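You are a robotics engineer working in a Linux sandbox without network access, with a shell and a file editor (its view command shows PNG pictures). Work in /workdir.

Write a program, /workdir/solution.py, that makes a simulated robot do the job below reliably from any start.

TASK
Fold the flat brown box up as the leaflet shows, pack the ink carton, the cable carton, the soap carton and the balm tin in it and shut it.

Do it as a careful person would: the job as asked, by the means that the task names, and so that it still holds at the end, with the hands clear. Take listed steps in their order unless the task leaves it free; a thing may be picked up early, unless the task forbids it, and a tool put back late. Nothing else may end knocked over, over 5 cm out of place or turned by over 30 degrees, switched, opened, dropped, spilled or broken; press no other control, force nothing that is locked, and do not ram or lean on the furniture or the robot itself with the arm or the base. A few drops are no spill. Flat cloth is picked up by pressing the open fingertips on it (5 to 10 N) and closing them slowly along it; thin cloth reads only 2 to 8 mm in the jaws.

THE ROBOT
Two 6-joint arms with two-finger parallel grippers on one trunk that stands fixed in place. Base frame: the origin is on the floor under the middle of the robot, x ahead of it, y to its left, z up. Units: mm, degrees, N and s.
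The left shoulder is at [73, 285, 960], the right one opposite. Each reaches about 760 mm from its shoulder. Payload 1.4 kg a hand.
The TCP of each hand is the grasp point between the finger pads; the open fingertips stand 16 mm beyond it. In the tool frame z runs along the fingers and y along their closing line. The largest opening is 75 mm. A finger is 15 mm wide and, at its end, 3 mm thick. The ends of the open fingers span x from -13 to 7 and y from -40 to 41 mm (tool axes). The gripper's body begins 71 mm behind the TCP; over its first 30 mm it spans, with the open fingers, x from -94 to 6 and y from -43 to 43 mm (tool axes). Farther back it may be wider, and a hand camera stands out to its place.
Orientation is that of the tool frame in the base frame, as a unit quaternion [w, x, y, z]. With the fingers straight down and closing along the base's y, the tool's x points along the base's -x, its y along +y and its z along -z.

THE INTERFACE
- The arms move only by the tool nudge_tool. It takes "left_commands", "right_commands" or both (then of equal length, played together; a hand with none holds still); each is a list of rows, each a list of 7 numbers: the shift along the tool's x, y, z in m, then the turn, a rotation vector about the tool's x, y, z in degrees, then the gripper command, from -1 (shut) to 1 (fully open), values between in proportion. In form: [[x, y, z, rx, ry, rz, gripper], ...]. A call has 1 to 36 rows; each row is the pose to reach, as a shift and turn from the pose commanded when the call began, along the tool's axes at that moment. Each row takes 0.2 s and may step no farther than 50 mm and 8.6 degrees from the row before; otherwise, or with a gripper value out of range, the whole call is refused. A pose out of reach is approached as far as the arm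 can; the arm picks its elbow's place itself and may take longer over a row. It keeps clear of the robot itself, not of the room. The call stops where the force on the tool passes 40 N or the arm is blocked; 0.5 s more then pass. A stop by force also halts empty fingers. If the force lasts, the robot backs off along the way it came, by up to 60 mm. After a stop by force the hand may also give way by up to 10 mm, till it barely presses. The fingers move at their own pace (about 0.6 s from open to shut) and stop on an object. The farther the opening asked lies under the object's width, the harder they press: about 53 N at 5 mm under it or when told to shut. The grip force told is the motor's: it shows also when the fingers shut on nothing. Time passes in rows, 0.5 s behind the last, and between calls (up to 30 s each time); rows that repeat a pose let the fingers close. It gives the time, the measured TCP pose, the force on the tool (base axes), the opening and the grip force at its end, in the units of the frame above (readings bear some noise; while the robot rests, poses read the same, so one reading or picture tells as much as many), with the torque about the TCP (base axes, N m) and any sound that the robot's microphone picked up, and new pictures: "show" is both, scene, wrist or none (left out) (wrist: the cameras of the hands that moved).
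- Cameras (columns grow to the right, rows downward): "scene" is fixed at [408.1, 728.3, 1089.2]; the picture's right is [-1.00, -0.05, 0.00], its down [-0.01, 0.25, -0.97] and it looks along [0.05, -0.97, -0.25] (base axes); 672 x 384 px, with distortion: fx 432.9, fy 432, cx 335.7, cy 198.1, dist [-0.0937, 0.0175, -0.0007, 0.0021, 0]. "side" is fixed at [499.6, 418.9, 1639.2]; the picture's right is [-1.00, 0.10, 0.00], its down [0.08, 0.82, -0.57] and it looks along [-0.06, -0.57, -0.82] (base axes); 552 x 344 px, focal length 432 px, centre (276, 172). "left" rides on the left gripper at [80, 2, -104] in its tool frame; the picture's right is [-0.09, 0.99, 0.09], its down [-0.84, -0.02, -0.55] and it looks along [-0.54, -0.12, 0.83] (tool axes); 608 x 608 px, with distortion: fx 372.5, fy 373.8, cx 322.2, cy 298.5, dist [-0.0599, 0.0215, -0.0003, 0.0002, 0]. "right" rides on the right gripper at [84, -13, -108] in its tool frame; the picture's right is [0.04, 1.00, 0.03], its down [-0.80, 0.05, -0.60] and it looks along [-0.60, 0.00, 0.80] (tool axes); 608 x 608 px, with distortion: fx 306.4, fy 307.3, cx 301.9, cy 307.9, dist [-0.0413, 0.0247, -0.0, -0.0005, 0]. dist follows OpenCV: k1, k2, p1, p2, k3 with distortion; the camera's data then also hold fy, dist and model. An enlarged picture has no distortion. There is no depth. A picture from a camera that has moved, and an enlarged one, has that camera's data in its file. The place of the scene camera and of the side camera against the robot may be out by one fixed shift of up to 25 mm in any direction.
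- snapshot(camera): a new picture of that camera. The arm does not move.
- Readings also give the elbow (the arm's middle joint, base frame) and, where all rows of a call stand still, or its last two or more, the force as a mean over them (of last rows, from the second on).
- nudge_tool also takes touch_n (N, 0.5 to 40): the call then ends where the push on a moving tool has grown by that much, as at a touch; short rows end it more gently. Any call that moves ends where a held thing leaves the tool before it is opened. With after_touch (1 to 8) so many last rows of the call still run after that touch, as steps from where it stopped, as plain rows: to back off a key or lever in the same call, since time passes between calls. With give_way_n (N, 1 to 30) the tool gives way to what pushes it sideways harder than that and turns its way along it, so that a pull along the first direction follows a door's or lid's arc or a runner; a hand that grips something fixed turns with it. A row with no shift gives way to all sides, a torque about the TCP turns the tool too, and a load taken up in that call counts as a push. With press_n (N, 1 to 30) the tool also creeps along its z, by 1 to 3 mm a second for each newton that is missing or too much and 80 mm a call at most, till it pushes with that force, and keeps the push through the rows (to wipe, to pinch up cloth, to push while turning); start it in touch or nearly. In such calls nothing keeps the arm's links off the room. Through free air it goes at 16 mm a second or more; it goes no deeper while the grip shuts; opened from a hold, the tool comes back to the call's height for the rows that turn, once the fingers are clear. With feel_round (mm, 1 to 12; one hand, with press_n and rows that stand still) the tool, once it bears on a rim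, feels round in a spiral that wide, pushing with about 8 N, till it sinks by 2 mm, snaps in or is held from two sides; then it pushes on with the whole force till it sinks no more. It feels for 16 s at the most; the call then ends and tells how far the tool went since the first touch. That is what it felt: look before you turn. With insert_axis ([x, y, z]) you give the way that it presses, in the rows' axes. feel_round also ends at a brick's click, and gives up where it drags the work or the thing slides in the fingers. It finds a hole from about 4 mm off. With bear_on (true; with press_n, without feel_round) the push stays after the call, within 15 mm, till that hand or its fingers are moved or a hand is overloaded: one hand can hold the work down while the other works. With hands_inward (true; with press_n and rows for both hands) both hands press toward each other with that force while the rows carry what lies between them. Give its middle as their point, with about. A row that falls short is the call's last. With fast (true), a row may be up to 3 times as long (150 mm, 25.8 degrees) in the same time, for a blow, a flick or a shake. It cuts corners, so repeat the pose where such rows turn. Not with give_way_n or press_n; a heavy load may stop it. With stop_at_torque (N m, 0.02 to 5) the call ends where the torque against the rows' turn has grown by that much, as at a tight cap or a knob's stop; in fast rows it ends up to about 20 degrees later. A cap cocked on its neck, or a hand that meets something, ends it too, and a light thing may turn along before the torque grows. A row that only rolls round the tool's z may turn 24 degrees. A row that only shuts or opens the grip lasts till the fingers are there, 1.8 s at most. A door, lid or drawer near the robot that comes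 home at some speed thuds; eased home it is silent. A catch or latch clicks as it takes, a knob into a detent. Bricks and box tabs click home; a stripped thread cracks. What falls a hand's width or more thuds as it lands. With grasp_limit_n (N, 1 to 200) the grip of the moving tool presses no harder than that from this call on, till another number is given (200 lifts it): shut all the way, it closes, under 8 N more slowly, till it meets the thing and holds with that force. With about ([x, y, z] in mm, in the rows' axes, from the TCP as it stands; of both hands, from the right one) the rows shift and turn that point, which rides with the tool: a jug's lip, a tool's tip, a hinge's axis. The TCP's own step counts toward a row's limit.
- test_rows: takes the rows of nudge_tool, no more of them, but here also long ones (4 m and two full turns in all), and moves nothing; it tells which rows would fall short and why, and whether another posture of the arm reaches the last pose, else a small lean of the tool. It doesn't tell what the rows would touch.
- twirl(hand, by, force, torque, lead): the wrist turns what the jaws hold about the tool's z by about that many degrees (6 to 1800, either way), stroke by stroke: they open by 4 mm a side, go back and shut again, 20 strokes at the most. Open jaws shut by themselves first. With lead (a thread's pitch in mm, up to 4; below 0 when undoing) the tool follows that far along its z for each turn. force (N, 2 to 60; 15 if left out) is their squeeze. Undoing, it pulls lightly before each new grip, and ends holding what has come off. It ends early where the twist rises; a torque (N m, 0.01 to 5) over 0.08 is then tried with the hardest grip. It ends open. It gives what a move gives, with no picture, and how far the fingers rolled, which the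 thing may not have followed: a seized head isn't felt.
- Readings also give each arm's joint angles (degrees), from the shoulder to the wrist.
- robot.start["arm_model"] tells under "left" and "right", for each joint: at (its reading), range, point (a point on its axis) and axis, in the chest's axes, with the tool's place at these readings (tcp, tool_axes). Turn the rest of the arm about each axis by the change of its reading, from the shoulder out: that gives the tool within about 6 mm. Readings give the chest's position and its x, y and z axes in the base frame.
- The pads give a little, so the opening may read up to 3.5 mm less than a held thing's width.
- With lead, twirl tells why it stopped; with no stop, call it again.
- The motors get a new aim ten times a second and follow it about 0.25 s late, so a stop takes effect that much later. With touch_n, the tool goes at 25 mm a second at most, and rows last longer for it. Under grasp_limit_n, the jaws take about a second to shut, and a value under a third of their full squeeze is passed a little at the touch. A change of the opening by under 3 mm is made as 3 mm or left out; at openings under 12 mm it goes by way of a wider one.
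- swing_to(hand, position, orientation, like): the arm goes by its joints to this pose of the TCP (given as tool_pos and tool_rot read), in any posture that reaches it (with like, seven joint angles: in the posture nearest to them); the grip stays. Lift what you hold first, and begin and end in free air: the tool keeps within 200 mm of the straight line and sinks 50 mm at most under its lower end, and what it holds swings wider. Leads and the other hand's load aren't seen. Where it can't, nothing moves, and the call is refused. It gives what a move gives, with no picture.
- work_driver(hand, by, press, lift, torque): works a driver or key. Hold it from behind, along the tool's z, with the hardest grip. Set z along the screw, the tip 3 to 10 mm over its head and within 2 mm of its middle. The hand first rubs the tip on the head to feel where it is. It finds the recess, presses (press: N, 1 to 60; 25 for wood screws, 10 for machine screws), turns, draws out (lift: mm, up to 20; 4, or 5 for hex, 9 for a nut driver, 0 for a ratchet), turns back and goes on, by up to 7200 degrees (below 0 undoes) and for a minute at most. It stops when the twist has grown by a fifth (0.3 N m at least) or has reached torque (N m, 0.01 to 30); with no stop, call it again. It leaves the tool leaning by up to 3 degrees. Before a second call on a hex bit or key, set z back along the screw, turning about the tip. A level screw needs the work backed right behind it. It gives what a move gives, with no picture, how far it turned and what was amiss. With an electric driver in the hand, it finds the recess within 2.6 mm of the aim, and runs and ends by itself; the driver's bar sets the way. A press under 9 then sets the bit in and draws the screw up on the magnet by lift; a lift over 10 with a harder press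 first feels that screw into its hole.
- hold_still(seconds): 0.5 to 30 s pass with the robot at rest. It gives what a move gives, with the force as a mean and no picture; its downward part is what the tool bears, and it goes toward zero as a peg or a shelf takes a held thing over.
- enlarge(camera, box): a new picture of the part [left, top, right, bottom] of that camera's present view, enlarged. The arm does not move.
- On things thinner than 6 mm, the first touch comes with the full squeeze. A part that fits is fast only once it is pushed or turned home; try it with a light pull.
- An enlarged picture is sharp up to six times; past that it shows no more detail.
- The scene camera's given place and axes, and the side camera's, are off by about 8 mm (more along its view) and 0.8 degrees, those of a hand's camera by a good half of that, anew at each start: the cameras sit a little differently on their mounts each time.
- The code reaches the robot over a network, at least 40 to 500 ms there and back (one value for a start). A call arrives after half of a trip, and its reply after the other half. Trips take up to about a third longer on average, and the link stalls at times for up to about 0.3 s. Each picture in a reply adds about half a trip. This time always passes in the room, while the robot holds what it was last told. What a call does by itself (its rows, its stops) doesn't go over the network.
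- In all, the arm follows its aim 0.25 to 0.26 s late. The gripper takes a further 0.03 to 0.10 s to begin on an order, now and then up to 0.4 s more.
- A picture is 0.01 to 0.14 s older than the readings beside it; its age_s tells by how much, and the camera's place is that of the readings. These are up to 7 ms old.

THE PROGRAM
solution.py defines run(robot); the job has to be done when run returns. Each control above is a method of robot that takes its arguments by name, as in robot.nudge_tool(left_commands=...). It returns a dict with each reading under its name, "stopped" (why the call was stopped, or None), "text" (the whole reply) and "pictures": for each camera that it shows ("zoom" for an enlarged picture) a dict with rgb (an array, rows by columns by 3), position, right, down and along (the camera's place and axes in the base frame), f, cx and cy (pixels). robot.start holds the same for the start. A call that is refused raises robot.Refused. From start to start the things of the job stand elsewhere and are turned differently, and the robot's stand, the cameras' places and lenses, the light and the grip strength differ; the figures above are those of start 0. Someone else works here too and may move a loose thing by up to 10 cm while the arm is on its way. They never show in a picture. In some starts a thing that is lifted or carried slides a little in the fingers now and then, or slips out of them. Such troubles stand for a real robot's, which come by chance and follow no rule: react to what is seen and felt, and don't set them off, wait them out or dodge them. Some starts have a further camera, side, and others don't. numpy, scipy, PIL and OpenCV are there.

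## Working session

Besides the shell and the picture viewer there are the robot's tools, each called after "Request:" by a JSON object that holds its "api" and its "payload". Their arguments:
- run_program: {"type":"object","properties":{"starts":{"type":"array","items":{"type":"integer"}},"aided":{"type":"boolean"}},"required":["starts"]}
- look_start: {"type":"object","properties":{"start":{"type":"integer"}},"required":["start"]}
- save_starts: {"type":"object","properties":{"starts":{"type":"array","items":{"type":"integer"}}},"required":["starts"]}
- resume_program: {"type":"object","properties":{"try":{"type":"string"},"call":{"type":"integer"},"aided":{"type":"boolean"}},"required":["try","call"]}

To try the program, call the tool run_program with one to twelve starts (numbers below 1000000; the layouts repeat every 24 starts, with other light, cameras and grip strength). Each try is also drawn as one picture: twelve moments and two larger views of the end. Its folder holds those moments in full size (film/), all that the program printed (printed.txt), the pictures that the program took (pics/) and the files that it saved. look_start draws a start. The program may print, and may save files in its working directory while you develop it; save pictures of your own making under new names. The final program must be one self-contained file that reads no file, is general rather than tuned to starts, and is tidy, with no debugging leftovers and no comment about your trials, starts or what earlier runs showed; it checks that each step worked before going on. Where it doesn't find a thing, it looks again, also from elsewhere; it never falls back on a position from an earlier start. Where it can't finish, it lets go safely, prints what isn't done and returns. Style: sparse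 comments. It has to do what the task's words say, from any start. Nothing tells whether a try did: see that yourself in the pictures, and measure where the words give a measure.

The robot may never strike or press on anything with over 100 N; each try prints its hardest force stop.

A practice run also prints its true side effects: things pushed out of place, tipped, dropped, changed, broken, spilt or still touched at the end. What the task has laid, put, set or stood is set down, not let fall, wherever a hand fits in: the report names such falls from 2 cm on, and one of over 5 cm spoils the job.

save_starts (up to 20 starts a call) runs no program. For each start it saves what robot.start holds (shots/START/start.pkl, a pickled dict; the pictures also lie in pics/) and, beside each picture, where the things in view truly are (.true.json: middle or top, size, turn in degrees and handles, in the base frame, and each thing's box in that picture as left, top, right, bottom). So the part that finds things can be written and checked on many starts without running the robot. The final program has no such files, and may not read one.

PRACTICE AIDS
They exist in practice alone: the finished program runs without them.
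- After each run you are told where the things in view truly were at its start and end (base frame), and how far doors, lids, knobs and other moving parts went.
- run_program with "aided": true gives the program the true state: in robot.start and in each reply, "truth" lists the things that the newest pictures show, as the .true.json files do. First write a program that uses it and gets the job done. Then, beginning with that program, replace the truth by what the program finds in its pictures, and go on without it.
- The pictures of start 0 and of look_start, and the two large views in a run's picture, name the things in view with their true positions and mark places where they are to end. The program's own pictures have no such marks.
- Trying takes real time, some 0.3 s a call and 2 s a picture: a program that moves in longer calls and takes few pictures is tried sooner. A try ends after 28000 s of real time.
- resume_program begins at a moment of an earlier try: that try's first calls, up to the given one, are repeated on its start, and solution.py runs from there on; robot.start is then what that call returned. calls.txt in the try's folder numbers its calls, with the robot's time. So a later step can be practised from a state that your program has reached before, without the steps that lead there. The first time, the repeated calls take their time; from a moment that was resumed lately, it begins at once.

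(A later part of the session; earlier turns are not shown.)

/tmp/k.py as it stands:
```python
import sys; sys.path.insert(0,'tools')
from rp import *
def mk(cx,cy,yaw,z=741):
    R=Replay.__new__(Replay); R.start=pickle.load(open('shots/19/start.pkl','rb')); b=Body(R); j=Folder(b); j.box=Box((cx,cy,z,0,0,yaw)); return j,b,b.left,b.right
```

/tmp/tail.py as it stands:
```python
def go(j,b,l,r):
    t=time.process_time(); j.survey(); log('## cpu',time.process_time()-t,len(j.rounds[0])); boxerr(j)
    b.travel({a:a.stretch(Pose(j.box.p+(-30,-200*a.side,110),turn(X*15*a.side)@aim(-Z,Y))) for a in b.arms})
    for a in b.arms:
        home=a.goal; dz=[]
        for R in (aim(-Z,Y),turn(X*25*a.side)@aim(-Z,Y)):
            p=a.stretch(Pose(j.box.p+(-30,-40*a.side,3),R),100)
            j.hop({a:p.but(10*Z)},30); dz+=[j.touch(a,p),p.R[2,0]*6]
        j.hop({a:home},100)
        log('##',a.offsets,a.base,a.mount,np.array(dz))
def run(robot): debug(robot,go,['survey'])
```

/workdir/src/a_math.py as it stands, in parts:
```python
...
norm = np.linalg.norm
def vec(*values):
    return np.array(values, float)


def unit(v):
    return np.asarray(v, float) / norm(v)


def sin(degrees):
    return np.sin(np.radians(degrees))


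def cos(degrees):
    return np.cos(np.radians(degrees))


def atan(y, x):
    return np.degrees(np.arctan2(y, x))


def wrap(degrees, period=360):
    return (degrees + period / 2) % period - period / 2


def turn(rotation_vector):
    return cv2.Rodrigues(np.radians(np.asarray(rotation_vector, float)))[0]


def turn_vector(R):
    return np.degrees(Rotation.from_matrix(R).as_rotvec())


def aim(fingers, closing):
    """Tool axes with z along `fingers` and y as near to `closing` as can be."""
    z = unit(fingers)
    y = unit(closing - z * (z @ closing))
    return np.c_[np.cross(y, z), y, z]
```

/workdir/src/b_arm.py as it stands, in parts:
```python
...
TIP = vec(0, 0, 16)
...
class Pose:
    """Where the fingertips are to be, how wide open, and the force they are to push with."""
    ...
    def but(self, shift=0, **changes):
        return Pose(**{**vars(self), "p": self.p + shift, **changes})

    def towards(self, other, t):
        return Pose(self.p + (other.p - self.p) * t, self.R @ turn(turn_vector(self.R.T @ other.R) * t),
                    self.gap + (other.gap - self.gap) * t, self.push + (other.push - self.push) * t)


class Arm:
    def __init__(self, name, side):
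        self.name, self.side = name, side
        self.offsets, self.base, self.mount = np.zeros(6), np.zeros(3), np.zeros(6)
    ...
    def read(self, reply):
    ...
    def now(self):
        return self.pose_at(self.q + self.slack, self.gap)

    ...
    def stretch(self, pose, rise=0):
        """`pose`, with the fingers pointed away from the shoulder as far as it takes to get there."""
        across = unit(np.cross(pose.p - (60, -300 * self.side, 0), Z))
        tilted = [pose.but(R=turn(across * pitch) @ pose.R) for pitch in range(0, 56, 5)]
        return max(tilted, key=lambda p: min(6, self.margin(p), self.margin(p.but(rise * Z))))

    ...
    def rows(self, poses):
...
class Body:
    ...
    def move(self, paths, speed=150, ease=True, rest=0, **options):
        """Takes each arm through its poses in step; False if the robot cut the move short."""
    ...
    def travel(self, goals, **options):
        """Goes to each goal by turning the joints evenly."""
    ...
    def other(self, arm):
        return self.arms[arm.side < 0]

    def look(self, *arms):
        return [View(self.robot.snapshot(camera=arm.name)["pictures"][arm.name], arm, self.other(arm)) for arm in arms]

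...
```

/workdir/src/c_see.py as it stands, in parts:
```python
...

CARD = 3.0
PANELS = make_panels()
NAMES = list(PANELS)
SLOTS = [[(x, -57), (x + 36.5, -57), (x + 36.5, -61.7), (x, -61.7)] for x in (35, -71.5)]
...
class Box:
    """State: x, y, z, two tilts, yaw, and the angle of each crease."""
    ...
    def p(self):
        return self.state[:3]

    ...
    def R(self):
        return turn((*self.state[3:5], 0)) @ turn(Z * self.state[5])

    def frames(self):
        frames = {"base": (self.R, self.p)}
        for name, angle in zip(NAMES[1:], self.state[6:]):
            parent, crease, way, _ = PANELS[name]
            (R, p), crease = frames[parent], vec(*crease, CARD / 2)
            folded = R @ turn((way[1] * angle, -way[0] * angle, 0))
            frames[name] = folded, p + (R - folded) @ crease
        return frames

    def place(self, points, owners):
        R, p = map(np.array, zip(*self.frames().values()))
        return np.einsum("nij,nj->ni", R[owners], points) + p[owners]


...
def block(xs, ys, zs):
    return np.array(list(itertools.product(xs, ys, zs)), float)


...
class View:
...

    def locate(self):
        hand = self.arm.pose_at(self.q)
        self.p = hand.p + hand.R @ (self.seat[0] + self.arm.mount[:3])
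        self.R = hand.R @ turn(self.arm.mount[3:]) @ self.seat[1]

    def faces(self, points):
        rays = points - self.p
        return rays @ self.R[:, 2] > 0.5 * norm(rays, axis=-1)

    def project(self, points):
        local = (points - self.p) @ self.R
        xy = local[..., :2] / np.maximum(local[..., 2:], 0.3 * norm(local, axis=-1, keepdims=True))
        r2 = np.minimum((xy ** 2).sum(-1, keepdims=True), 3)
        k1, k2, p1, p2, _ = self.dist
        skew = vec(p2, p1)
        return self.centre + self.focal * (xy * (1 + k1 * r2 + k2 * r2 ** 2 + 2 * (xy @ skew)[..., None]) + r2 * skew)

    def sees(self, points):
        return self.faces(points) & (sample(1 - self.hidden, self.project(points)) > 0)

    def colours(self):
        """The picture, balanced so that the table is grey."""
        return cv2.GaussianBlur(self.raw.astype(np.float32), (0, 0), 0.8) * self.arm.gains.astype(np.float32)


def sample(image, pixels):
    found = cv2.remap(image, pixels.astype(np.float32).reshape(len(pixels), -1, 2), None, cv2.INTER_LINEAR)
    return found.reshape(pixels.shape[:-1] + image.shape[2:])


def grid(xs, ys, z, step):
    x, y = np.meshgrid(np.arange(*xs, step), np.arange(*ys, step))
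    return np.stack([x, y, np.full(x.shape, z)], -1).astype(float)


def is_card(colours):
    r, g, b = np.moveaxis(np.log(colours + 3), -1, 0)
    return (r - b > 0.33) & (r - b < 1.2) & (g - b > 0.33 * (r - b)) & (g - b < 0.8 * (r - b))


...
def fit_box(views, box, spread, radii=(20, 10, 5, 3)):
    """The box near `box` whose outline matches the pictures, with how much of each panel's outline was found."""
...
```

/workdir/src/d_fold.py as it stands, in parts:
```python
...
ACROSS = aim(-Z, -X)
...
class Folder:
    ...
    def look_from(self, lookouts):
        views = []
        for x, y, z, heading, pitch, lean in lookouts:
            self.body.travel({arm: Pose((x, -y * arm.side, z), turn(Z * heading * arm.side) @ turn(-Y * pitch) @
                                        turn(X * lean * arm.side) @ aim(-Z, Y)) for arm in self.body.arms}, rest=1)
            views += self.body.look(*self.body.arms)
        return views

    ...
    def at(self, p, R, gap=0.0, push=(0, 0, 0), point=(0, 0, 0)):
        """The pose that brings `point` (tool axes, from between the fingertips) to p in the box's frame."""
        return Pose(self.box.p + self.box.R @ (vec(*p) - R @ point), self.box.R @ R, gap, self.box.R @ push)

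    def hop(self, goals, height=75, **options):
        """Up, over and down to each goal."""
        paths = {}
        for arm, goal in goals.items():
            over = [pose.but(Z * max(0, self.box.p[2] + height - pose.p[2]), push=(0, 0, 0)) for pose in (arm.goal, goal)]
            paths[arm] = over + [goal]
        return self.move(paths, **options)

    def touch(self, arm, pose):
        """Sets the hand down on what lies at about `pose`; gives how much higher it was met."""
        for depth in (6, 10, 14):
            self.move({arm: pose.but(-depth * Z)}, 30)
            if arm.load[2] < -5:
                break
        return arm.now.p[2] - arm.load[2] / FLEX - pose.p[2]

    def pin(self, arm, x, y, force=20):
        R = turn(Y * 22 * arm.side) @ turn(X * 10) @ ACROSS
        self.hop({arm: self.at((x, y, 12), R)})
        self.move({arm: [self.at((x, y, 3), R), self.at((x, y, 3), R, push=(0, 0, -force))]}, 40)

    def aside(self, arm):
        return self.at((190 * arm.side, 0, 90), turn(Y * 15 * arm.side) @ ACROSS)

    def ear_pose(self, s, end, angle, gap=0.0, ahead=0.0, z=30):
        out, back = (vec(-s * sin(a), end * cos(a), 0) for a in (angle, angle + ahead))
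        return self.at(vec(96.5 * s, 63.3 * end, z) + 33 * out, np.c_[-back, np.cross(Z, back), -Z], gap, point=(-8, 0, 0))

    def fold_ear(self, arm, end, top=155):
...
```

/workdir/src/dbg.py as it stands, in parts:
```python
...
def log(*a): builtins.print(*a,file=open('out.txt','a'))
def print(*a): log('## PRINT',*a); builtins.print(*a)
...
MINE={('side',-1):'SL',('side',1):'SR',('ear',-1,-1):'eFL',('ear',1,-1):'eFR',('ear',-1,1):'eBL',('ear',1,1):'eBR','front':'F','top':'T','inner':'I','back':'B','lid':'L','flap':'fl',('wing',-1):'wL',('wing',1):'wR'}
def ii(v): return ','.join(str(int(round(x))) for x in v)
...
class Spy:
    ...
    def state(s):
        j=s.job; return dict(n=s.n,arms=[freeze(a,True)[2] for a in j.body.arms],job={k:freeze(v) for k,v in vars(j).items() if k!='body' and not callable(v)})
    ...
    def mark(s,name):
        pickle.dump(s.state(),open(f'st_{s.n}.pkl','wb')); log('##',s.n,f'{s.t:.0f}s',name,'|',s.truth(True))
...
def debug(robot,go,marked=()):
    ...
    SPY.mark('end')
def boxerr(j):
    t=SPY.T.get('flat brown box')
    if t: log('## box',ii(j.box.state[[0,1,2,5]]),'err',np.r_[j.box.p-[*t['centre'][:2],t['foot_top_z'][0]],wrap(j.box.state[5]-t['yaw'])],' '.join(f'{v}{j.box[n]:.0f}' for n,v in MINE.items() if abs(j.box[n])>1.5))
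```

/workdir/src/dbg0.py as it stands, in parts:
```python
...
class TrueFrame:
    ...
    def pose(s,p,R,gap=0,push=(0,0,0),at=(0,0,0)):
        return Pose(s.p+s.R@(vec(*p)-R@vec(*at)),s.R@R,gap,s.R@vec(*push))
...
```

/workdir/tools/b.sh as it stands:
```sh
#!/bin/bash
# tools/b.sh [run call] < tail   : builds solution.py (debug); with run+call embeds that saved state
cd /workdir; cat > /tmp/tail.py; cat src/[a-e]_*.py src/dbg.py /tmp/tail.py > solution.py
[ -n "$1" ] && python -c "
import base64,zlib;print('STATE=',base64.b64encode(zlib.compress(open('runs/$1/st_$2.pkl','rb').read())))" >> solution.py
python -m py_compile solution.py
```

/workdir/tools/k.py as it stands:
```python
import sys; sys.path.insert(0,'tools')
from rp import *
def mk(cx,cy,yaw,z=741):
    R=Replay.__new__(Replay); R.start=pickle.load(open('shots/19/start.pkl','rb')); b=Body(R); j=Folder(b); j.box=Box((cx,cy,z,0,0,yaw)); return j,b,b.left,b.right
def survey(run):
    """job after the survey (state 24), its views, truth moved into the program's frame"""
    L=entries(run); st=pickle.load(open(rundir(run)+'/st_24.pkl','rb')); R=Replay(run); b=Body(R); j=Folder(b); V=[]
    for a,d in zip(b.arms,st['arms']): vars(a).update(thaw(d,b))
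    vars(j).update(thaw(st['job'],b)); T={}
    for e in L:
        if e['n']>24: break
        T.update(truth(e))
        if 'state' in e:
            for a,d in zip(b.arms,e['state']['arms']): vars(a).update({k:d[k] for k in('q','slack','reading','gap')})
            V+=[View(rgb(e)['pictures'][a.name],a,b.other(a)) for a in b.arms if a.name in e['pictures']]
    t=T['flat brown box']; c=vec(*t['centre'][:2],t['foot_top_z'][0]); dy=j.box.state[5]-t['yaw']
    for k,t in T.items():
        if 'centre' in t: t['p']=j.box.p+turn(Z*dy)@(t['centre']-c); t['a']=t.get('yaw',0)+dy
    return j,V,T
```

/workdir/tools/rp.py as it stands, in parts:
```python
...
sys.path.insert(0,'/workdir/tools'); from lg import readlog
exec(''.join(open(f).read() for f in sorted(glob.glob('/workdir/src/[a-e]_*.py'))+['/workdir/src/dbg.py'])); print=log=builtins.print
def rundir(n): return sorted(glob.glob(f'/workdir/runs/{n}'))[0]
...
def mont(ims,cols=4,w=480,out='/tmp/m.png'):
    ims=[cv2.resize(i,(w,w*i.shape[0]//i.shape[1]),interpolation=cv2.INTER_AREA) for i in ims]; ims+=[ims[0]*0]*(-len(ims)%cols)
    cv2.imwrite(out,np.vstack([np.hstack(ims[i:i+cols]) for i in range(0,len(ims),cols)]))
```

View /tmp/m.png

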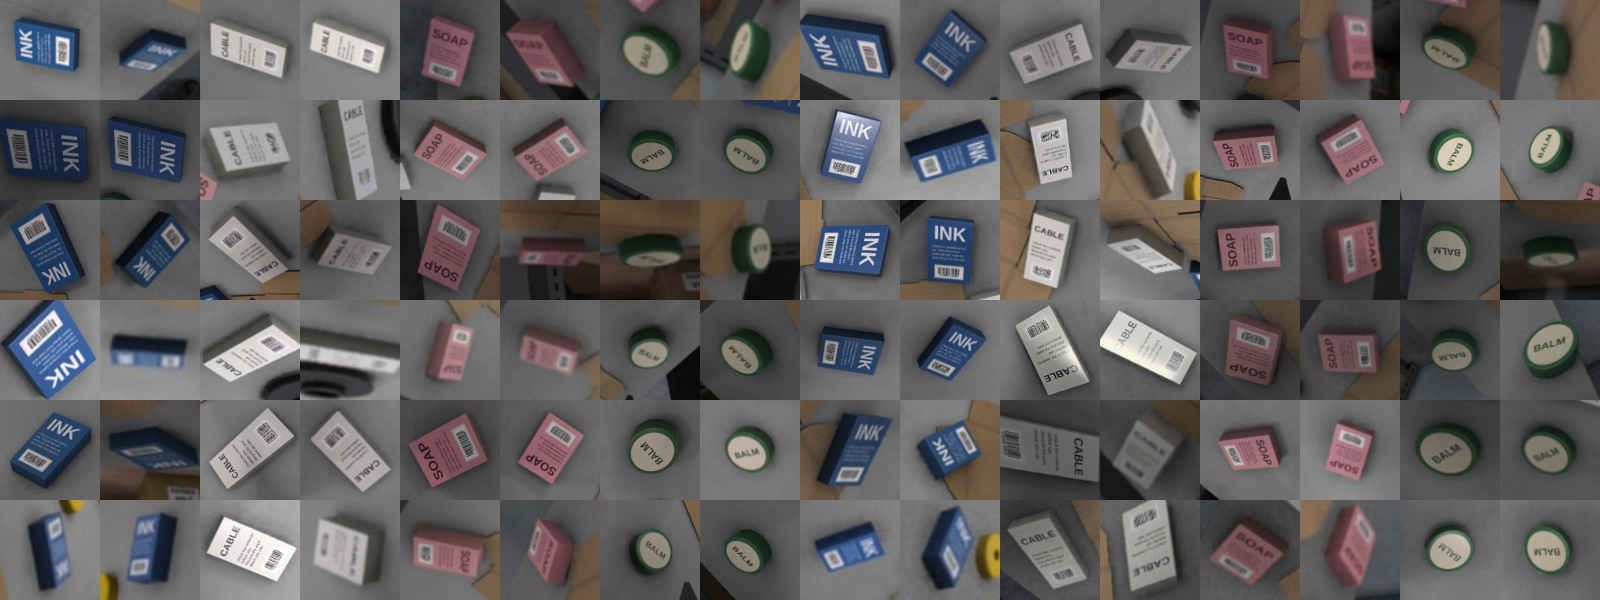

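```bash
cd /workdir && cat > src/c_table.py <<'E'
# ---------------------------------------------------------------- the table and the goods

GOODS = {"ink carton": (48, 70), "cable carton": (42, 88.5), "soap carton": (46, 66), "balm tin": (51, 51)}
GOOD_HEIGHT = 18
CELL = 2


def disc(diameter):
    return cv2.getStructuringElement(cv2.MORPH_ELLIPSE, (int(diameter / CELL) | 1,) * 2)


def opened(image, size):
    return cv2.morphologyEx(image, cv2.MORPH_OPEN, disc(size))


def closed(image, size):
    return cv2.morphologyEx(image, cv2.MORPH_CLOSE, disc(size))


def looks_like(name, colours):
    r, g, b = np.moveaxis(np.log(colours + 6), -1, 0)
    if name == "ink carton":
        mask = (b - r > 0.4) & (b > g)
    elif name == "soap carton":
        mask = (r - g > 0.2) & (r - g < 0.85) & (b - g > -0.15 * (r - g)) & (b < r)
    elif name == "balm tin":
        mask = (g - r > 0.13) & (g - b > 0.1)
    else:
        mask = (g - opened(closed(g, 10), 58) > 0.22) & (abs(r - b) < 0.2) & (abs(r - g) < 0.15)
    loops, _ = cv2.findContours(closed(mask.astype(np.uint8), 10), cv2.RETR_EXTERNAL, cv2.CHAIN_APPROX_SIMPLE)
    return opened(cv2.drawContours(np.zeros(mask.shape, np.uint8), loops, -1, 1, -1), 10)


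class Good:
    """p is the middle of its underside; yaw is the direction of its width."""

    def __init__(self, name, p, yaw, scale=1.0):
        self.name, self.p, self.yaw, self.scale = name, vec(*p), yaw, scale
        self.width, self.length = scale * vec(*GOODS[name])
        self.round = self.width == self.length

    def outline(self):
        ring = np.arange(0, 360, 15)
        shape = np.c_[cos(ring), sin(ring), 0 * ring] if self.round else block((-1, 1), (-1, 1), [0])[[0, 1, 3, 2]]
        return self.p + shape * (self.width / 2, self.length / 2, 0) @ turn(Z * self.yaw).T


class Plan:
    """The pictures laid out on a level plane, in cells."""

    def __init__(self, views, z, xs=(100, 800), ys=(-560, 620)):
        self.points = grid(xs, ys, z, CELL)
        self.views = views
        self.seen = [view.sees(self.points) for view in views]
        self.colours = [sample(view.colours(), view.project(self.points)) for view in views]

    def cells(self, points):
        return np.round((points - self.points[0, 0])[..., :2] / CELL).astype(np.int32)

    def fill(self, *outlines):
        mask = np.zeros(self.points.shape[:2], np.uint8)
        for outline in outlines:
            cv2.fillPoly(mask, [self.cells(outline)], 1)
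        return mask

    def vote(self, layers):
        """The mean over the pictures, in which steep views count more."""
        weights = [seen * ((view.p - self.points)[..., 2] / norm(view.p - self.points, axis=-1)) ** 4
                   for view, seen in zip(self.views, self.seen)]
        return (sum(w * layer for w, layer in zip(weights, layers)) / (sum(weights) + 0.01)).astype(np.float32)

    def find(self, name):
        """The good whose top lies in this plane, or None."""
        masks = [looks_like(name, colours) for colours in self.colours]
        votes, half, guesses = self.vote(masks), 32, []
        for yaw in range(0, 180, 10):
            inside = self.fill(Good(name, self.points[half, half], yaw).outline())[:2 * half + 1, :2 * half + 1]
            band = cv2.dilate(inside, disc(30)) - cv2.dilate(inside, disc(10))
            shape = np.float32(inside / inside.sum() - 1.5 * band / band.sum())
            _, score, _, (column, row) = cv2.minMaxLoc(cv2.filter2D(votes, -1, shape, borderType=cv2.BORDER_CONSTANT))
            guesses.append((score, *self.points[row, column], yaw))
        score, x, y, z, yaw = max(guesses)
        self.score = score
        if score < 0.4:
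            return None
        ring = np.arange(0, 360, 15)
        ways, reaches = np.c_[cos(ring), sin(ring), 0 * ring].T, []
        inside = self.fill(Good(name, (x, y, z), yaw).outline())
        for view, mask, seen in zip(self.views, masks, self.seen):
            if seen[inside > 0].all() and mask[inside > 0].mean() > 0.6:
                reaches.append((view.p, (self.points[mask * cv2.dilate(inside, disc(50)) > 0] @ ways).max(0)))

        def errors(state):
            top, out = Good(name, (*state[:2], z), state[2], state[3]).outline(), [[(state[3] - 1) * 30]]
            for eye, reach in reaches:
                foot = eye + (top - eye) * (eye[2] - z) / (eye[2] - z + GOOD_HEIGHT * (name != "cable carton"))
                out.append(((np.vstack([top, foot]) @ ways).max(0) - reach) * unit(eye - top[0])[2] ** 2)
            return np.concatenate(out)

        x, y, yaw, scale = least_squares(errors, (x, y, yaw, 1), loss="cauchy", x_scale=(1, 1, 2, 0.03)).x
        return Good(name, (x, y, z - GOOD_HEIGHT), yaw, scale)


class Table(Plan):
    """Its near and right edge, and where other things stand on it."""

    def __init__(self, views, box, goods):
        super().__init__(views, box.p[2])
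        things, slopes = [], []
        for colours, seen in zip(self.colours, self.seen):
            logs = np.log(colours + 6)
            grey = np.ptp(logs, axis=-1) < 0.25
            level = cv2.GaussianBlur(logs[..., 1], (0, 0), 1)
            things.append(~grey | (abs(level - np.log(cv2.medianBlur(np.uint8(colours[..., 1].clip(0, 249) + 6), 75))) > 0.35))
            slopes.append(np.clip(np.gradient(level), -0.05, 0.05) * cv2.erode(np.uint8(seen & ~is_card(colours)), disc(14)))
        ours = cv2.dilate(self.fill(*box.outlines(), *[good.outline() for good in goods]), disc(50))
        self.taken = opened(np.uint8((self.vote(things) > 0.6) & (ours == 0)), 10)
        known = np.array([box.p] + [good.p for good in goods])
        self.edges = [self.edge(self.vote([slope[k] for slope in slopes]), heading, known) for k, heading in ((1, 0), (0, 90))]

    def edge(self, rise, heading, known):
        """Inward normal and offset of the line, outside the known points, at which the picture gets brighter."""
        lines = []
        for angle in np.arange(heading - 15, heading + 15, 0.5):
            normal = vec(cos(angle), sin(angle), 0)
            beyond = np.int32(((known @ normal).min() - self.points @ normal) / CELL)
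            near = (beyond > 2) & (beyond < 100) & (abs((self.points - known[0]) @ np.cross(Z, normal)) < 330)
            scores = np.bincount(beyond[near], rise[near], 100)
            lines.append((scores.max(), angle, (known @ normal).min() - CELL * scores.argmax()))
        _, angle, offset = max(lines)
        return vec(cos(angle), sin(angle), 0), offset

    def inset(self, points):
        return np.minimum(*[points @ normal - offset for normal, offset in self.edges])


E
python - <<'E'
s=open('/workdir/src/c_see.py').read()
s=s.replace('''    def place(self, points, owners):''','''    def outlines(self):
        return [np.pad(PANELS[name][3], ((0, 0), (0, 1))) @ R.T + p for name, (R, p) in self.frames().items()]

    def place(self, points, owners):''')
open('/workdir/src/c_see.py','w').write(s)
E
cat > /tmp/a.py <<'E'
import sys; sys.path.insert(0,'tools')
from k import *
ims=[]
for s in range(12):
    j,V,T=survey(f'025_start{s}'); t0=time.time()
    P=Plan(V,j.box.p[2]+18); o=[]; G=[]
    for n in GOODS:
        g=P.find(n); t=T[n]
        o.append(f'{P.score:.2f} '+(ii([*(g.p-t['p'])[:2],0 if g.round else wrap(g.yaw-t['a'],180),g.width-t['size'][0]]) if g else 'NONE')); G+=[g] if g else []
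    t1=time.time(); tb=Table(V,j.box,G); print(s,' | '.join(o),'t %.1f %.1f'%(t1-t0,time.time()-t1),[(round(atan(n[1],n[0]),1),round(c)) for n,c in tb.edges])
    im=np.dstack([tb.vote([c[...,k] for c in tb.colours]) for k in (2,1,0)]).clip(0,255).astype('u1')
    im[abs(tb.inset(tb.points))<1.2]=(0,255,0); cv2.drawContours(im,cv2.findContours(tb.taken,1,2)[0],-1,(0,0,255),1)
    for g in G: cv2.polylines(im,[tb.cells(g.outline())],True,(0,255,255))
    ims.append(im.transpose(1,0,2)[::-1,::-1].copy())
mont(ims,4,480)
E
python /tmp/a.py | sed 's/np.float64//g'
```

```text
0 0.67 -3,-1,-4,-6 | 0.81 -4,2,0,-2 | 0.78 3,-2,1,-2 | 0.39 NONE t 2.5 1.8 [((-2.5), 158), ((86.5), -364)]
1 0.57 264,278,-46,-3 | 0.84 3,-1,-2,-3 | 0.86 1,-1,-1,-3 | 0.33 NONE t 2.2 1.7 [((4.5), 249), ((96.0), -338)]
2 0.83 2,-1,0,-4 | 0.92 -2,1,1,-3 | 0.90 0,-1,-1,-4 | 0.84 3,0,0,-3 t 2.3 1.7 [((1.5), 265), ((92.0), -358)]
3 0.57 1,3,1,-5 | 0.84 -365,-35,74,3 | 0.75 3,0,-1,-4 | 0.24 NONE t 2.2 1.7 [((1.5), 165), ((95.0), -186)]
4 0.80 1,-1,0,-3 | 0.83 2,-1,0,-3 | 0.89 1,-2,1,-3 | 0.25 NONE t 2.1 1.7 [((-3.5), 210), ((87.0), -317)]
5 0.90 0,0,3,-4 | 0.81 0,-1,2,0 | 0.91 -3,-1,0,-3 | 0.59 0,-3,0,-2 t 2.1 1.7 [((-0.5), 208), ((85.0), -343)]
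6 0.57 222,229,85,-8 | 0.91 -1,-2,0,-2 | 0.70 -1,-6,76,-9 | 0.44 4,0,0,-1 t 2.1 1.7 [((6.5), 264), ((96.0), -265)]
7 0.86 1,0,0,-4 | 0.88 -1,0,0,-3 | 0.87 2,0,0,-3 | 0.86 1,1,0,-3 t 2.2 1.7 [((-3.0), 207), ((83.5), -254)]
8 0.86 1,1,-1,-4 | 0.93 1,0,-1,-3 | 0.84 0,1,1,-3 | 0.59 4,-1,0,-3 t 2.2 1.6 [((-5.0), 167), ((83.5), -343)]
9 0.68 -2,4,-2,-11 | 0.97 0,1,0,-2 | 0.79 3,0,1,-4 | 0.71 0,0,0,-3 t 2.2 1.7 [((-1.0), 220), ((86.0), -348)]
10 0.64 -11,-3,2,1 | 0.95 -10,-9,-7,4 | 0.60 5,0,-1,-3 | 0.64 2,0,0,-2 t 2.1 1.6 [((-2.0), 265), ((88.0), -209)]
11 0.61 -8,3,-60,-7 | 0.92 3,-1,0,-1 | 0.78 2,0,3,-6 | 0.75 0,-2,0,-2 t 2.2 1.7 [((-7.0), 259), ((84.0), -274)]
```

View /tmp/m.png

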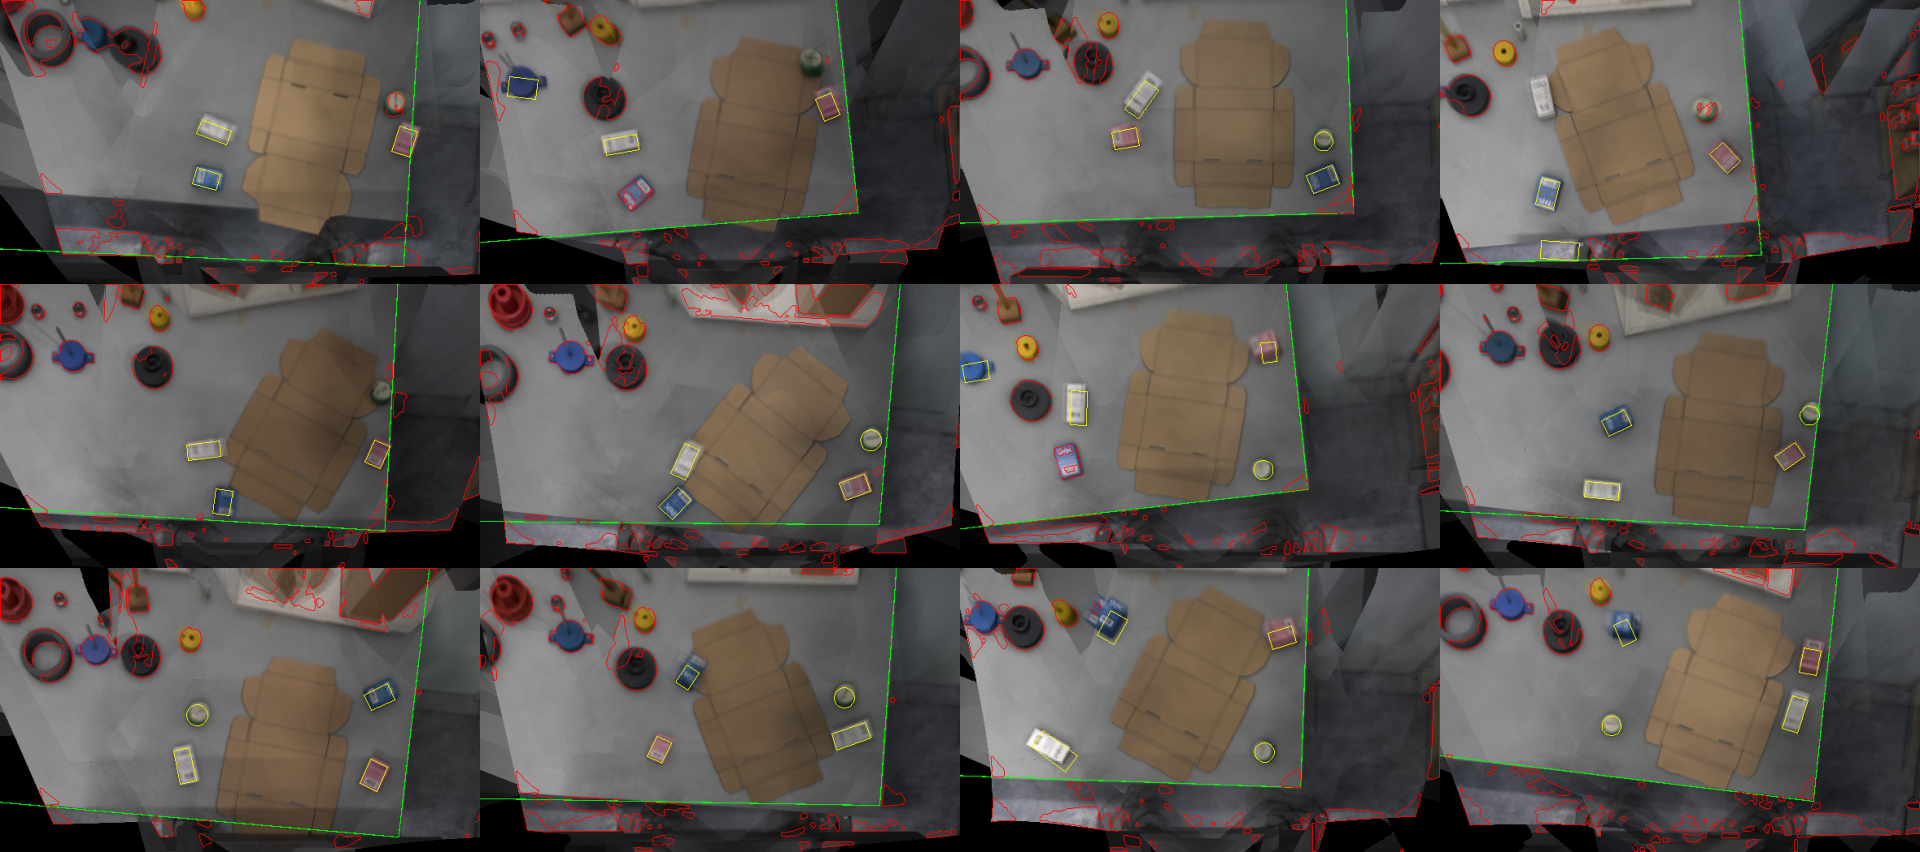

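```bash
cd /workdir && python - <<'E'
s=open('/workdir/src/c_table.py').read()
s=s.replace("(b - r > 0.4) & (b > g)","(b - r > 0.3) & (b > g)").replace("(g - r > 0.13) & (g - b > 0.1)","(g - r > 0.07) & (g - b > 0.1)").replace("(r - g > 0.2) &","(r - g > 0.17) &")
s=s.replace('''    loops, _ = cv2.findContours(closed(mask.astype(np.uint8), 10), cv2.RETR_EXTERNAL, cv2.CHAIN_APPROX_SIMPLE)
    return opened(cv2.drawContours(np.zeros(mask.shape, np.uint8), loops, -1, 1, -1), 10)
''','''    mask = opened(closed(np.uint8(mask), 12), 18) if name == "cable carton" else closed(np.uint8(mask), 12)
    for loop in cv2.findContours(mask, cv2.RETR_EXTERNAL, cv2.CHAIN_APPROX_SIMPLE)[0]:
        if max(cv2.boundingRect(loop)[2:]) * CELL < 140:
            cv2.fillConvexPoly(mask, cv2.convexHull(loop), 1)
    return opened(mask, 10)
''')
s=s.replace('''    def find(self, name):''','''    def find(self, name, table):''').replace("self.vote(masks), 32, []","self.vote(masks) * (table.inset(self.points) > -25), 32, []")
s=s[:s.index("class Table(")]+'''class Table(Plan):
    """Its near and right edge, and where things stand on it."""

    def __init__(self, views, box):
        super().__init__(views, box.p[2])
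        things, slopes = [], []
        for colours, seen in zip(self.colours, self.seen):
            logs = np.log(colours + 6)
            level = cv2.GaussianBlur(logs[..., 1], (0, 0), 1)
            dark = cv2.morphologyEx(opened(level, 58), cv2.MORPH_CLOSE, np.ones((71, 71))) - level > 0.45
            things.append((np.ptp(logs, axis=-1) > 0.25) | dark | (level - opened(level, 30) > 0.25))
            slopes.append(np.clip(np.gradient(level), -0.05, 0.05) * cv2.erode(np.uint8(seen & ~is_card(colours)), disc(14)))
        self.taken = np.uint8(self.vote(things) > 0.5)
        self.edges = [self.edge(self.vote([slope[k] for slope in slopes]), heading, box.p) for k, heading in ((1, 0), (0, 90))]

    def edge(self, rise, heading, inside):
        """Inward normal and offset of the first sharp line beyond which the pictures are darker."""
        lines = []
        for angle in np.arange(heading - 15, heading + 15, 0.5):
            normal = vec(cos(angle), sin(angle), 0)
            beyond = np.int32((inside - self.points) @ normal / CELL)
            near = (beyond > 0) & (beyond < 250) & (abs((self.points - inside) @ np.cross(Z, normal)) < 330)
            sums = np.bincount(beyond[near], rise[near], 250)
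            lines += [(sums[k] - max(sums[k - 6], 0), k, angle) for k in range(50, 250)]
        strong = [line for least in [0.55 * max(lines)[0]] for line in lines if line[0] >= least]
        first = min(k for _, k, _ in strong)
        _, k, angle = max(line for line in strong if line[1] < first + 8)
        normal = vec(cos(angle), sin(angle), 0)
        return normal, inside @ normal - CELL * k

    def inset(self, points):
        return np.minimum(*[points @ normal - offset for normal, offset in self.edges])

    def forget(self, outlines):
        """Leaves only the things that are no part of the job."""
        self.taken = opened(self.taken * (1 - cv2.dilate(self.fill(*outlines), disc(50))) * (self.inset(self.points) > 25), 12)


'''
open('/workdir/src/c_table.py','w').write(s)
s=open('/tmp/a.py').read()
s=s.replace("t0=time.time()","t0=time.time(); tb=Table(V,j.box)").replace("P.find(n)","P.find(n,tb)").replace("tb=Table(V,j.box,G);","tb.forget(j.box.outlines()+[g.outline() for g in G]);")
open('/tmp/a.py','w').write(s)
E
cp /tmp/a.py tools/goods.py; python /tmp/a.py | sed 's/np.float64//g'
```

```text
0 0.84 -3,0,2,-4 | 0.84 -4,2,-1,-2 | 0.75 3,-2,1,-1 | 0.77 1,1,0,-1 t 4.6 0.0 [((-4.5), 284), ((87.0), -366)]
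1 0.81 2,0,0,-4 | 0.86 2,-1,-2,-4 | 0.86 1,-2,-1,-2 | 0.67 1,-2,0,-7 t 4.4 0.0 [((4.5), 249), ((96.0), -338)]
2 0.90 2,-2,0,-3 | 0.84 -3,1,1,-4 | 0.89 0,-1,-1,-2 | 0.89 3,0,0,-2 t 4.3 0.0 [((1.5), 263), ((92.0), -356)]
3 0.82 4,-2,4,-8 | 0.86 1,2,-1,-3 | 0.75 3,0,-1,-4 | 0.69 1,0,0,-1 t 4.1 0.0 [((3.0), 240), ((95.0), -186)]
4 0.84 1,-1,1,-2 | 0.83 2,-1,0,-3 | 0.91 0,-2,1,-2 | 0.86 4,-4,0,-3 t 4.2 0.0 [((0.0), 223), ((87.0), -316)]
5 0.88 0,0,3,-3 | 0.83 1,-1,2,-2 | 0.94 -3,-2,-1,-2 | 0.89 0,-3,0,-2 t 4.4 0.0 [((-0.5), 208), ((85.0), -343)]
6 0.70 -1,1,2,-4 | 0.92 -1,-2,0,-3 | 0.65 1,0,1,-4 | 0.88 3,-1,0,-1 t 4.4 0.0 [((6.5), 266), ((96.0), -265)]
7 0.89 1,1,0,-3 | 0.89 0,0,0,-3 | 0.92 2,0,0,-2 | 0.88 1,1,0,-2 t 4.5 0.0 [((-2.0), 209), ((83.5), -253)]
8 0.88 1,1,-2,-3 | 0.95 2,0,-1,-4 | 0.92 0,1,0,-2 | 0.85 3,0,0,-2 t 4.3 0.0 [((-5.0), 167), ((83.5), -342)]
9 0.80 3,1,4,-4 | 0.96 0,1,0,-3 | 0.87 3,0,0,-3 | 0.89 0,0,0,-2 t 4.3 0.0 [((-1.0), 218), ((86.0), -349)]
10 0.69 0,-2,-2,-7 | 0.96 -3,-2,2,-3 | 0.57 8,-9,87,-8 | 0.88 2,0,0,-1 t 4.3 0.0 [((-2.0), 264), ((88.0), -210)]
11 0.67 -3,0,1,-6 | 0.92 3,0,0,-2 | 0.72 3,1,4,-4 | 0.90 0,-1,0,-2 t 4.4 0.0 [((-7.0), 259), ((84.0), -274)]
```

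View /tmp/m.png

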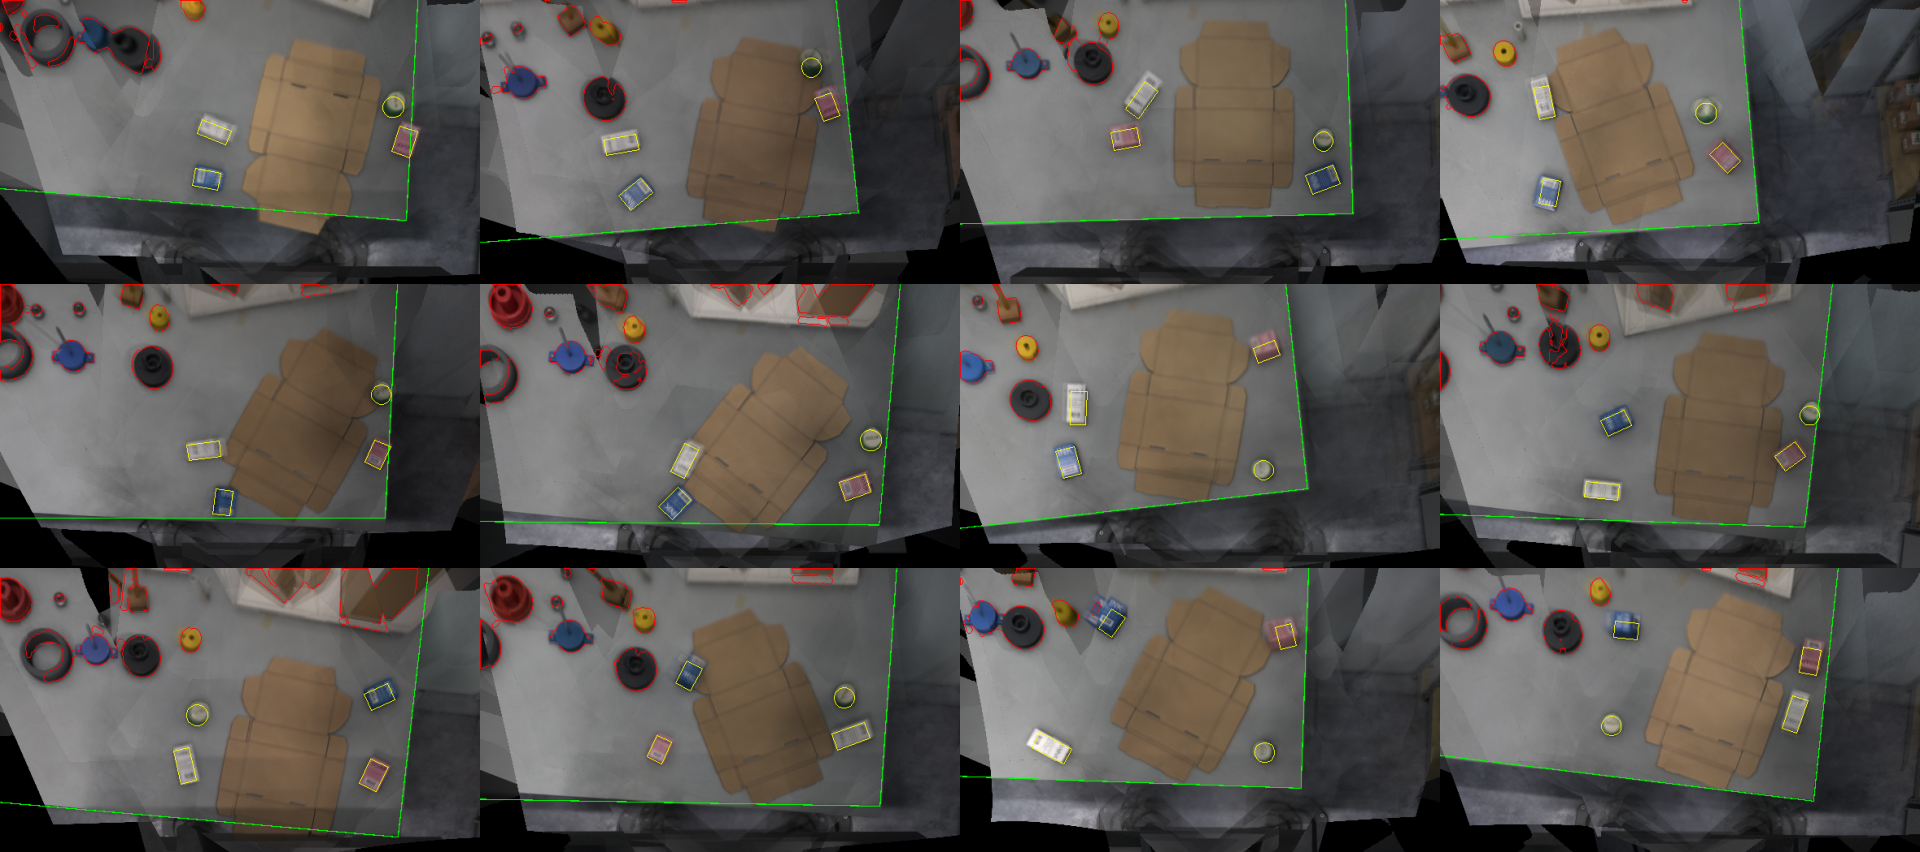

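```bash
cd /workdir && python - <<'E'
s=open('/workdir/src/c_table.py').read()
s=s.replace("@ ways).max(0)))\n\n        def errors","@ ways).max(0) + CELL / 2))\n\n        def errors")
s=s.replace('''        x, y, yaw, scale = least_squares(errors, (x, y, yaw, 1), loss="cauchy", x_scale=(1, 1, 2, 0.03)).x
''','''        fits = [least_squares(errors, (x, y, yaw + a, 1), loss="cauchy", x_scale=(1, 1, 2, 0.03)) for a in (0, 60, 120)]
        x, y, yaw, scale = min(fits, key=lambda fit: fit.cost).x
''')
open('/workdir/src/c_table.py','w').write(s)
s=open('/workdir/src/d_fold.py').read()
s=s.replace('''    def ear_pose(''','''    def locate(self):
        """Looks where the flat blank lies now."""
        views = self.look_from([(330, 190, 870, -40, -30, 40)])
        self.box = fit_box(views, self.box, Box((25, 25, 0, 0, 0, 10)), (40, 25, 14, 7, 3))

    def drag(self, target):
        """Slides the blank towards `target` under the fingertips of both hands."""
        box, swing = self.box, wrap(target.state[5] - self.box.state[5])
        part = 1 / np.ceil(abs(swing) / 50 + 1e-6)
        pivot = Y * np.clip((vec(390, 0, 0) - box.p) @ box.R[:, 1], -20, 150)
        start = box.p + box.R @ pivot + CARD * Z
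        paths = {}
        for arm in self.body.arms:
            spot = box.R.T @ (start + turn(-Z * swing * part / 2) @ Y * -78 * arm.side - box.p)
            points = [step.p + step.R @ spot for step in (box.towards(target, t) for t in np.linspace(0, part, 5))]
            R = turn(X * 25 * arm.side) @ aim(-Z, Y)
            R = max((arm.stretch(Pose(p, R), 80).R for p in points), key=lambda R: R[2, 2])
            pulls = [np.zeros(3)] + [2 * (b - a) / (norm(b - a) + 1) for a, b in zip(points, points[1:])]
            paths[arm] = [Pose(p - Z, R, 0, pull - 6 * Z) for p, pull in zip(points, pulls)]
        self.body.travel({arm: path[0].but(50 * Z, push=(0, 0, 0)) for arm, path in paths.items()})
        self.move({arm: path[0].but(8 * Z, push=(0, 0, 0)) for arm, path in paths.items()})
        self.move(paths, 60)
        self.move({arm: [arm.now, arm.now.but(50 * Z)] for arm in paths})

    def ear_pose(''')
open('/workdir/src/d_fold.py','w').write(s)
s=open('/workdir/src/c_see.py').read()
s=s.replace('''    def frames(self):''','''    def towards(self, other, t):
        """Part of the way to another place, turning about the blank's centre of weight."""
        box = Box(self.state)
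        box.state[5] += t * wrap(other.state[5] - self.state[5])
        box.state[:3] = (1 - t) * (self.p + self.R @ CENTRE) + t * (other.p + other.R @ CENTRE) - box.R @ CENTRE
        return box

    def frames(self):''').replace("CARD = 3.0\n","CARD = 3.0\nCENTRE = vec(0, 45, 0)\n")
open('/workdir/src/c_see.py','w').write(s)
s=open('/workdir/src/dbg.py').read()
s=s[:s.index("def boxerr")]+'''def boxerr(j):
    t=SPY.T.get('flat brown box')
    if t:
        e=np.r_[j.box.p-[*t['centre'][:2],t['foot_top_z'][0]],wrap(j.box.state[5]-t['yaw'])]
        if not hasattr(j,'e0'): j.e0=e
        log('## box',ii(j.box.state[[0,1,2,5]]),'err',e-j.e0,'sup %.2f'%getattr(j.box,'support',0),' '.join(f'{v}{j.box[n]:.0f}' for n,v in MINE.items() if abs(j.box[n])>1.5))
def cheat(j):
    t=SPY.T['flat brown box']; j.box.state[[0,1,5]]=np.r_[t['centre'][:2],t['yaw']]+j.e0[[0,1,3]]
'''
open('/workdir/src/dbg.py','w').write(s)
s=open('/workdir/src/d_fold.py').read()
s=s.replace('''    def ear_pose(''','''    def fold_up(self, arm, crease, width, y, top, pitch=0):
        """Folds a flat panel over whose crease runs from front to back, while the other hand holds the card down."""
        s, holder, level = arm.side, self.other(arm), 0

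        def finger(x, z, lean, inward=0, up=0):
            R = turn(Y * lean * s) @ turn(X * pitch) @ ACROSS
            return self.at((s * (crease + x), y, z + level), R, 50, (-s * inward, 0, up), (5 * np.sign(pitch), -25 * s, 0))

        def at_edge(a, along, across, lower=0, lean=8):
            return finger(width * cos(a), width * sin(a) - lower, lean,
                          along * cos(a) + across * sin(a), across * cos(a) - along * sin(a))

        def on_face(a, force, r=width - 12):
            return finger(r * cos(a) + 1.5 * sin(a), r * sin(a) + 1.5 * (1 - cos(a)), 25, force * sin(a), force * cos(a))

        self.hop({arm: finger(width + 10, 10, 8)})
        self.pin(holder, -10 * s, y)
        level = self.touch(arm, finger(width + 9, 0, 8))
        plain = holder.goal
        self.move({arm: [finger(width + 8, 0, 8, 0, -4), finger(width, 0, 8, 3, -5), finger(width, 0, 8, 12, -5)],
                   holder: plain.but(push=plain.push + self.box.R @ X * 6 * s)}, 40)
        self.move({arm: [at_edge(a, 12, 3.5) for a in (10, 20, 35)]}, 60, rest=5)
        self.move({arm: [at_edge(28, 0, 0), finger(width + 12, 15, 8), finger(width + 12, 2, 15)]}, 80)
        self.move({arm: [finger(width - 2, 2, 15, 9), at_edge(30, 7, 3.5, 8, 18), at_edge(45, 4, 3.5, 8, 22)]}, 60, ease=False)
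        self.move({arm: [on_face(a, 4) for a in np.linspace(65, top, 5)], holder: plain.but(push=-12 * Z)}, 60, rest=15)
        self.move({arm: [on_face(110, 0), on_face(80, 0), on_face(60, 0, width)]}, 80)

    def ear_pose(''')
s=s.replace('''        R = turn(Y * 22 * arm.side) @ turn(X * 10) @ ACROSS
        self.hop({arm: self.at((x, y, 12), R)})
        self.move({arm: [self.at((x, y, 3), R), self.at((x, y, 3), R, push=(0, 0, -force))]}, 40)
''','''        pose = arm.stretch(self.at((x, y, CARD), turn(Y * 22 * arm.side) @ ACROSS), 80)
        self.hop({arm: pose.but(9 * Z)})
        self.move({arm: [pose, pose.but(push=-force * Z)]}, 40)
''')
open('/workdir/src/d_fold.py','w').write(s)
E
tools/b.sh 020_start19 24 <<'E'
def go(j,b,l,r):
    boxerr(j)
    b.travel({a:Pose((380,-330*a.side,850),aim(-Z,Y)) for a in b.arms})
    import re
    for nm,R in (('across',aim(-Z,Y)),('len',turn(Z*90)@aim(-Z,Y))):
      for y in (-50,-150,-450):
        o=[]
        for z in (700,720,740,760,790,830):
            p0,R0=r.commanded; rows=[]; xs=np.arange(330,150,-6)
            for x in xs: rows.append([*map(float,R0.T@(vec(x,y,z)-R@TIP-p0)/1000),*map(float,turn_vector(R0.T@R)),-1.])
            t=SPY.test_rows(right_commands=rows)['text']; m=re.search(r'rows? (\d+)',t)
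            o.append((z,int(xs[int(m[1])-1]) if m else 0,'B' if 'body' in t else '-'))
        log('##',nm,y,o)
    log(t[:300])
    T=Box((360,10,j.box.p[2],0,0,-90))
    for k in range(2):
        j.drag(T); j.locate(); boxerr(j)
    SPY.mark('dragged')
    for arm in (l,r):
        j.hop({a:j.aside(a) for a in b.arms},90)
        j.fold_up(arm,96.5,50,0,137); SPY.mark('side')
    for arm in (r,l):
      o=j.other(arm); cheat(j)
      j.hop({a:j.aside(a) for a in b.arms},90)
      j.pin(o,-35*arm.side,0,15)
      for end in (-1,1):
        j.fold_ear(arm,end,150); b.look(arm); SPY.mark('ear')
    j.hop({a:j.aside(a) for a in b.arms},90)
def run(robot): debug(robot,go,[])
E
```

```text
(no output)
```

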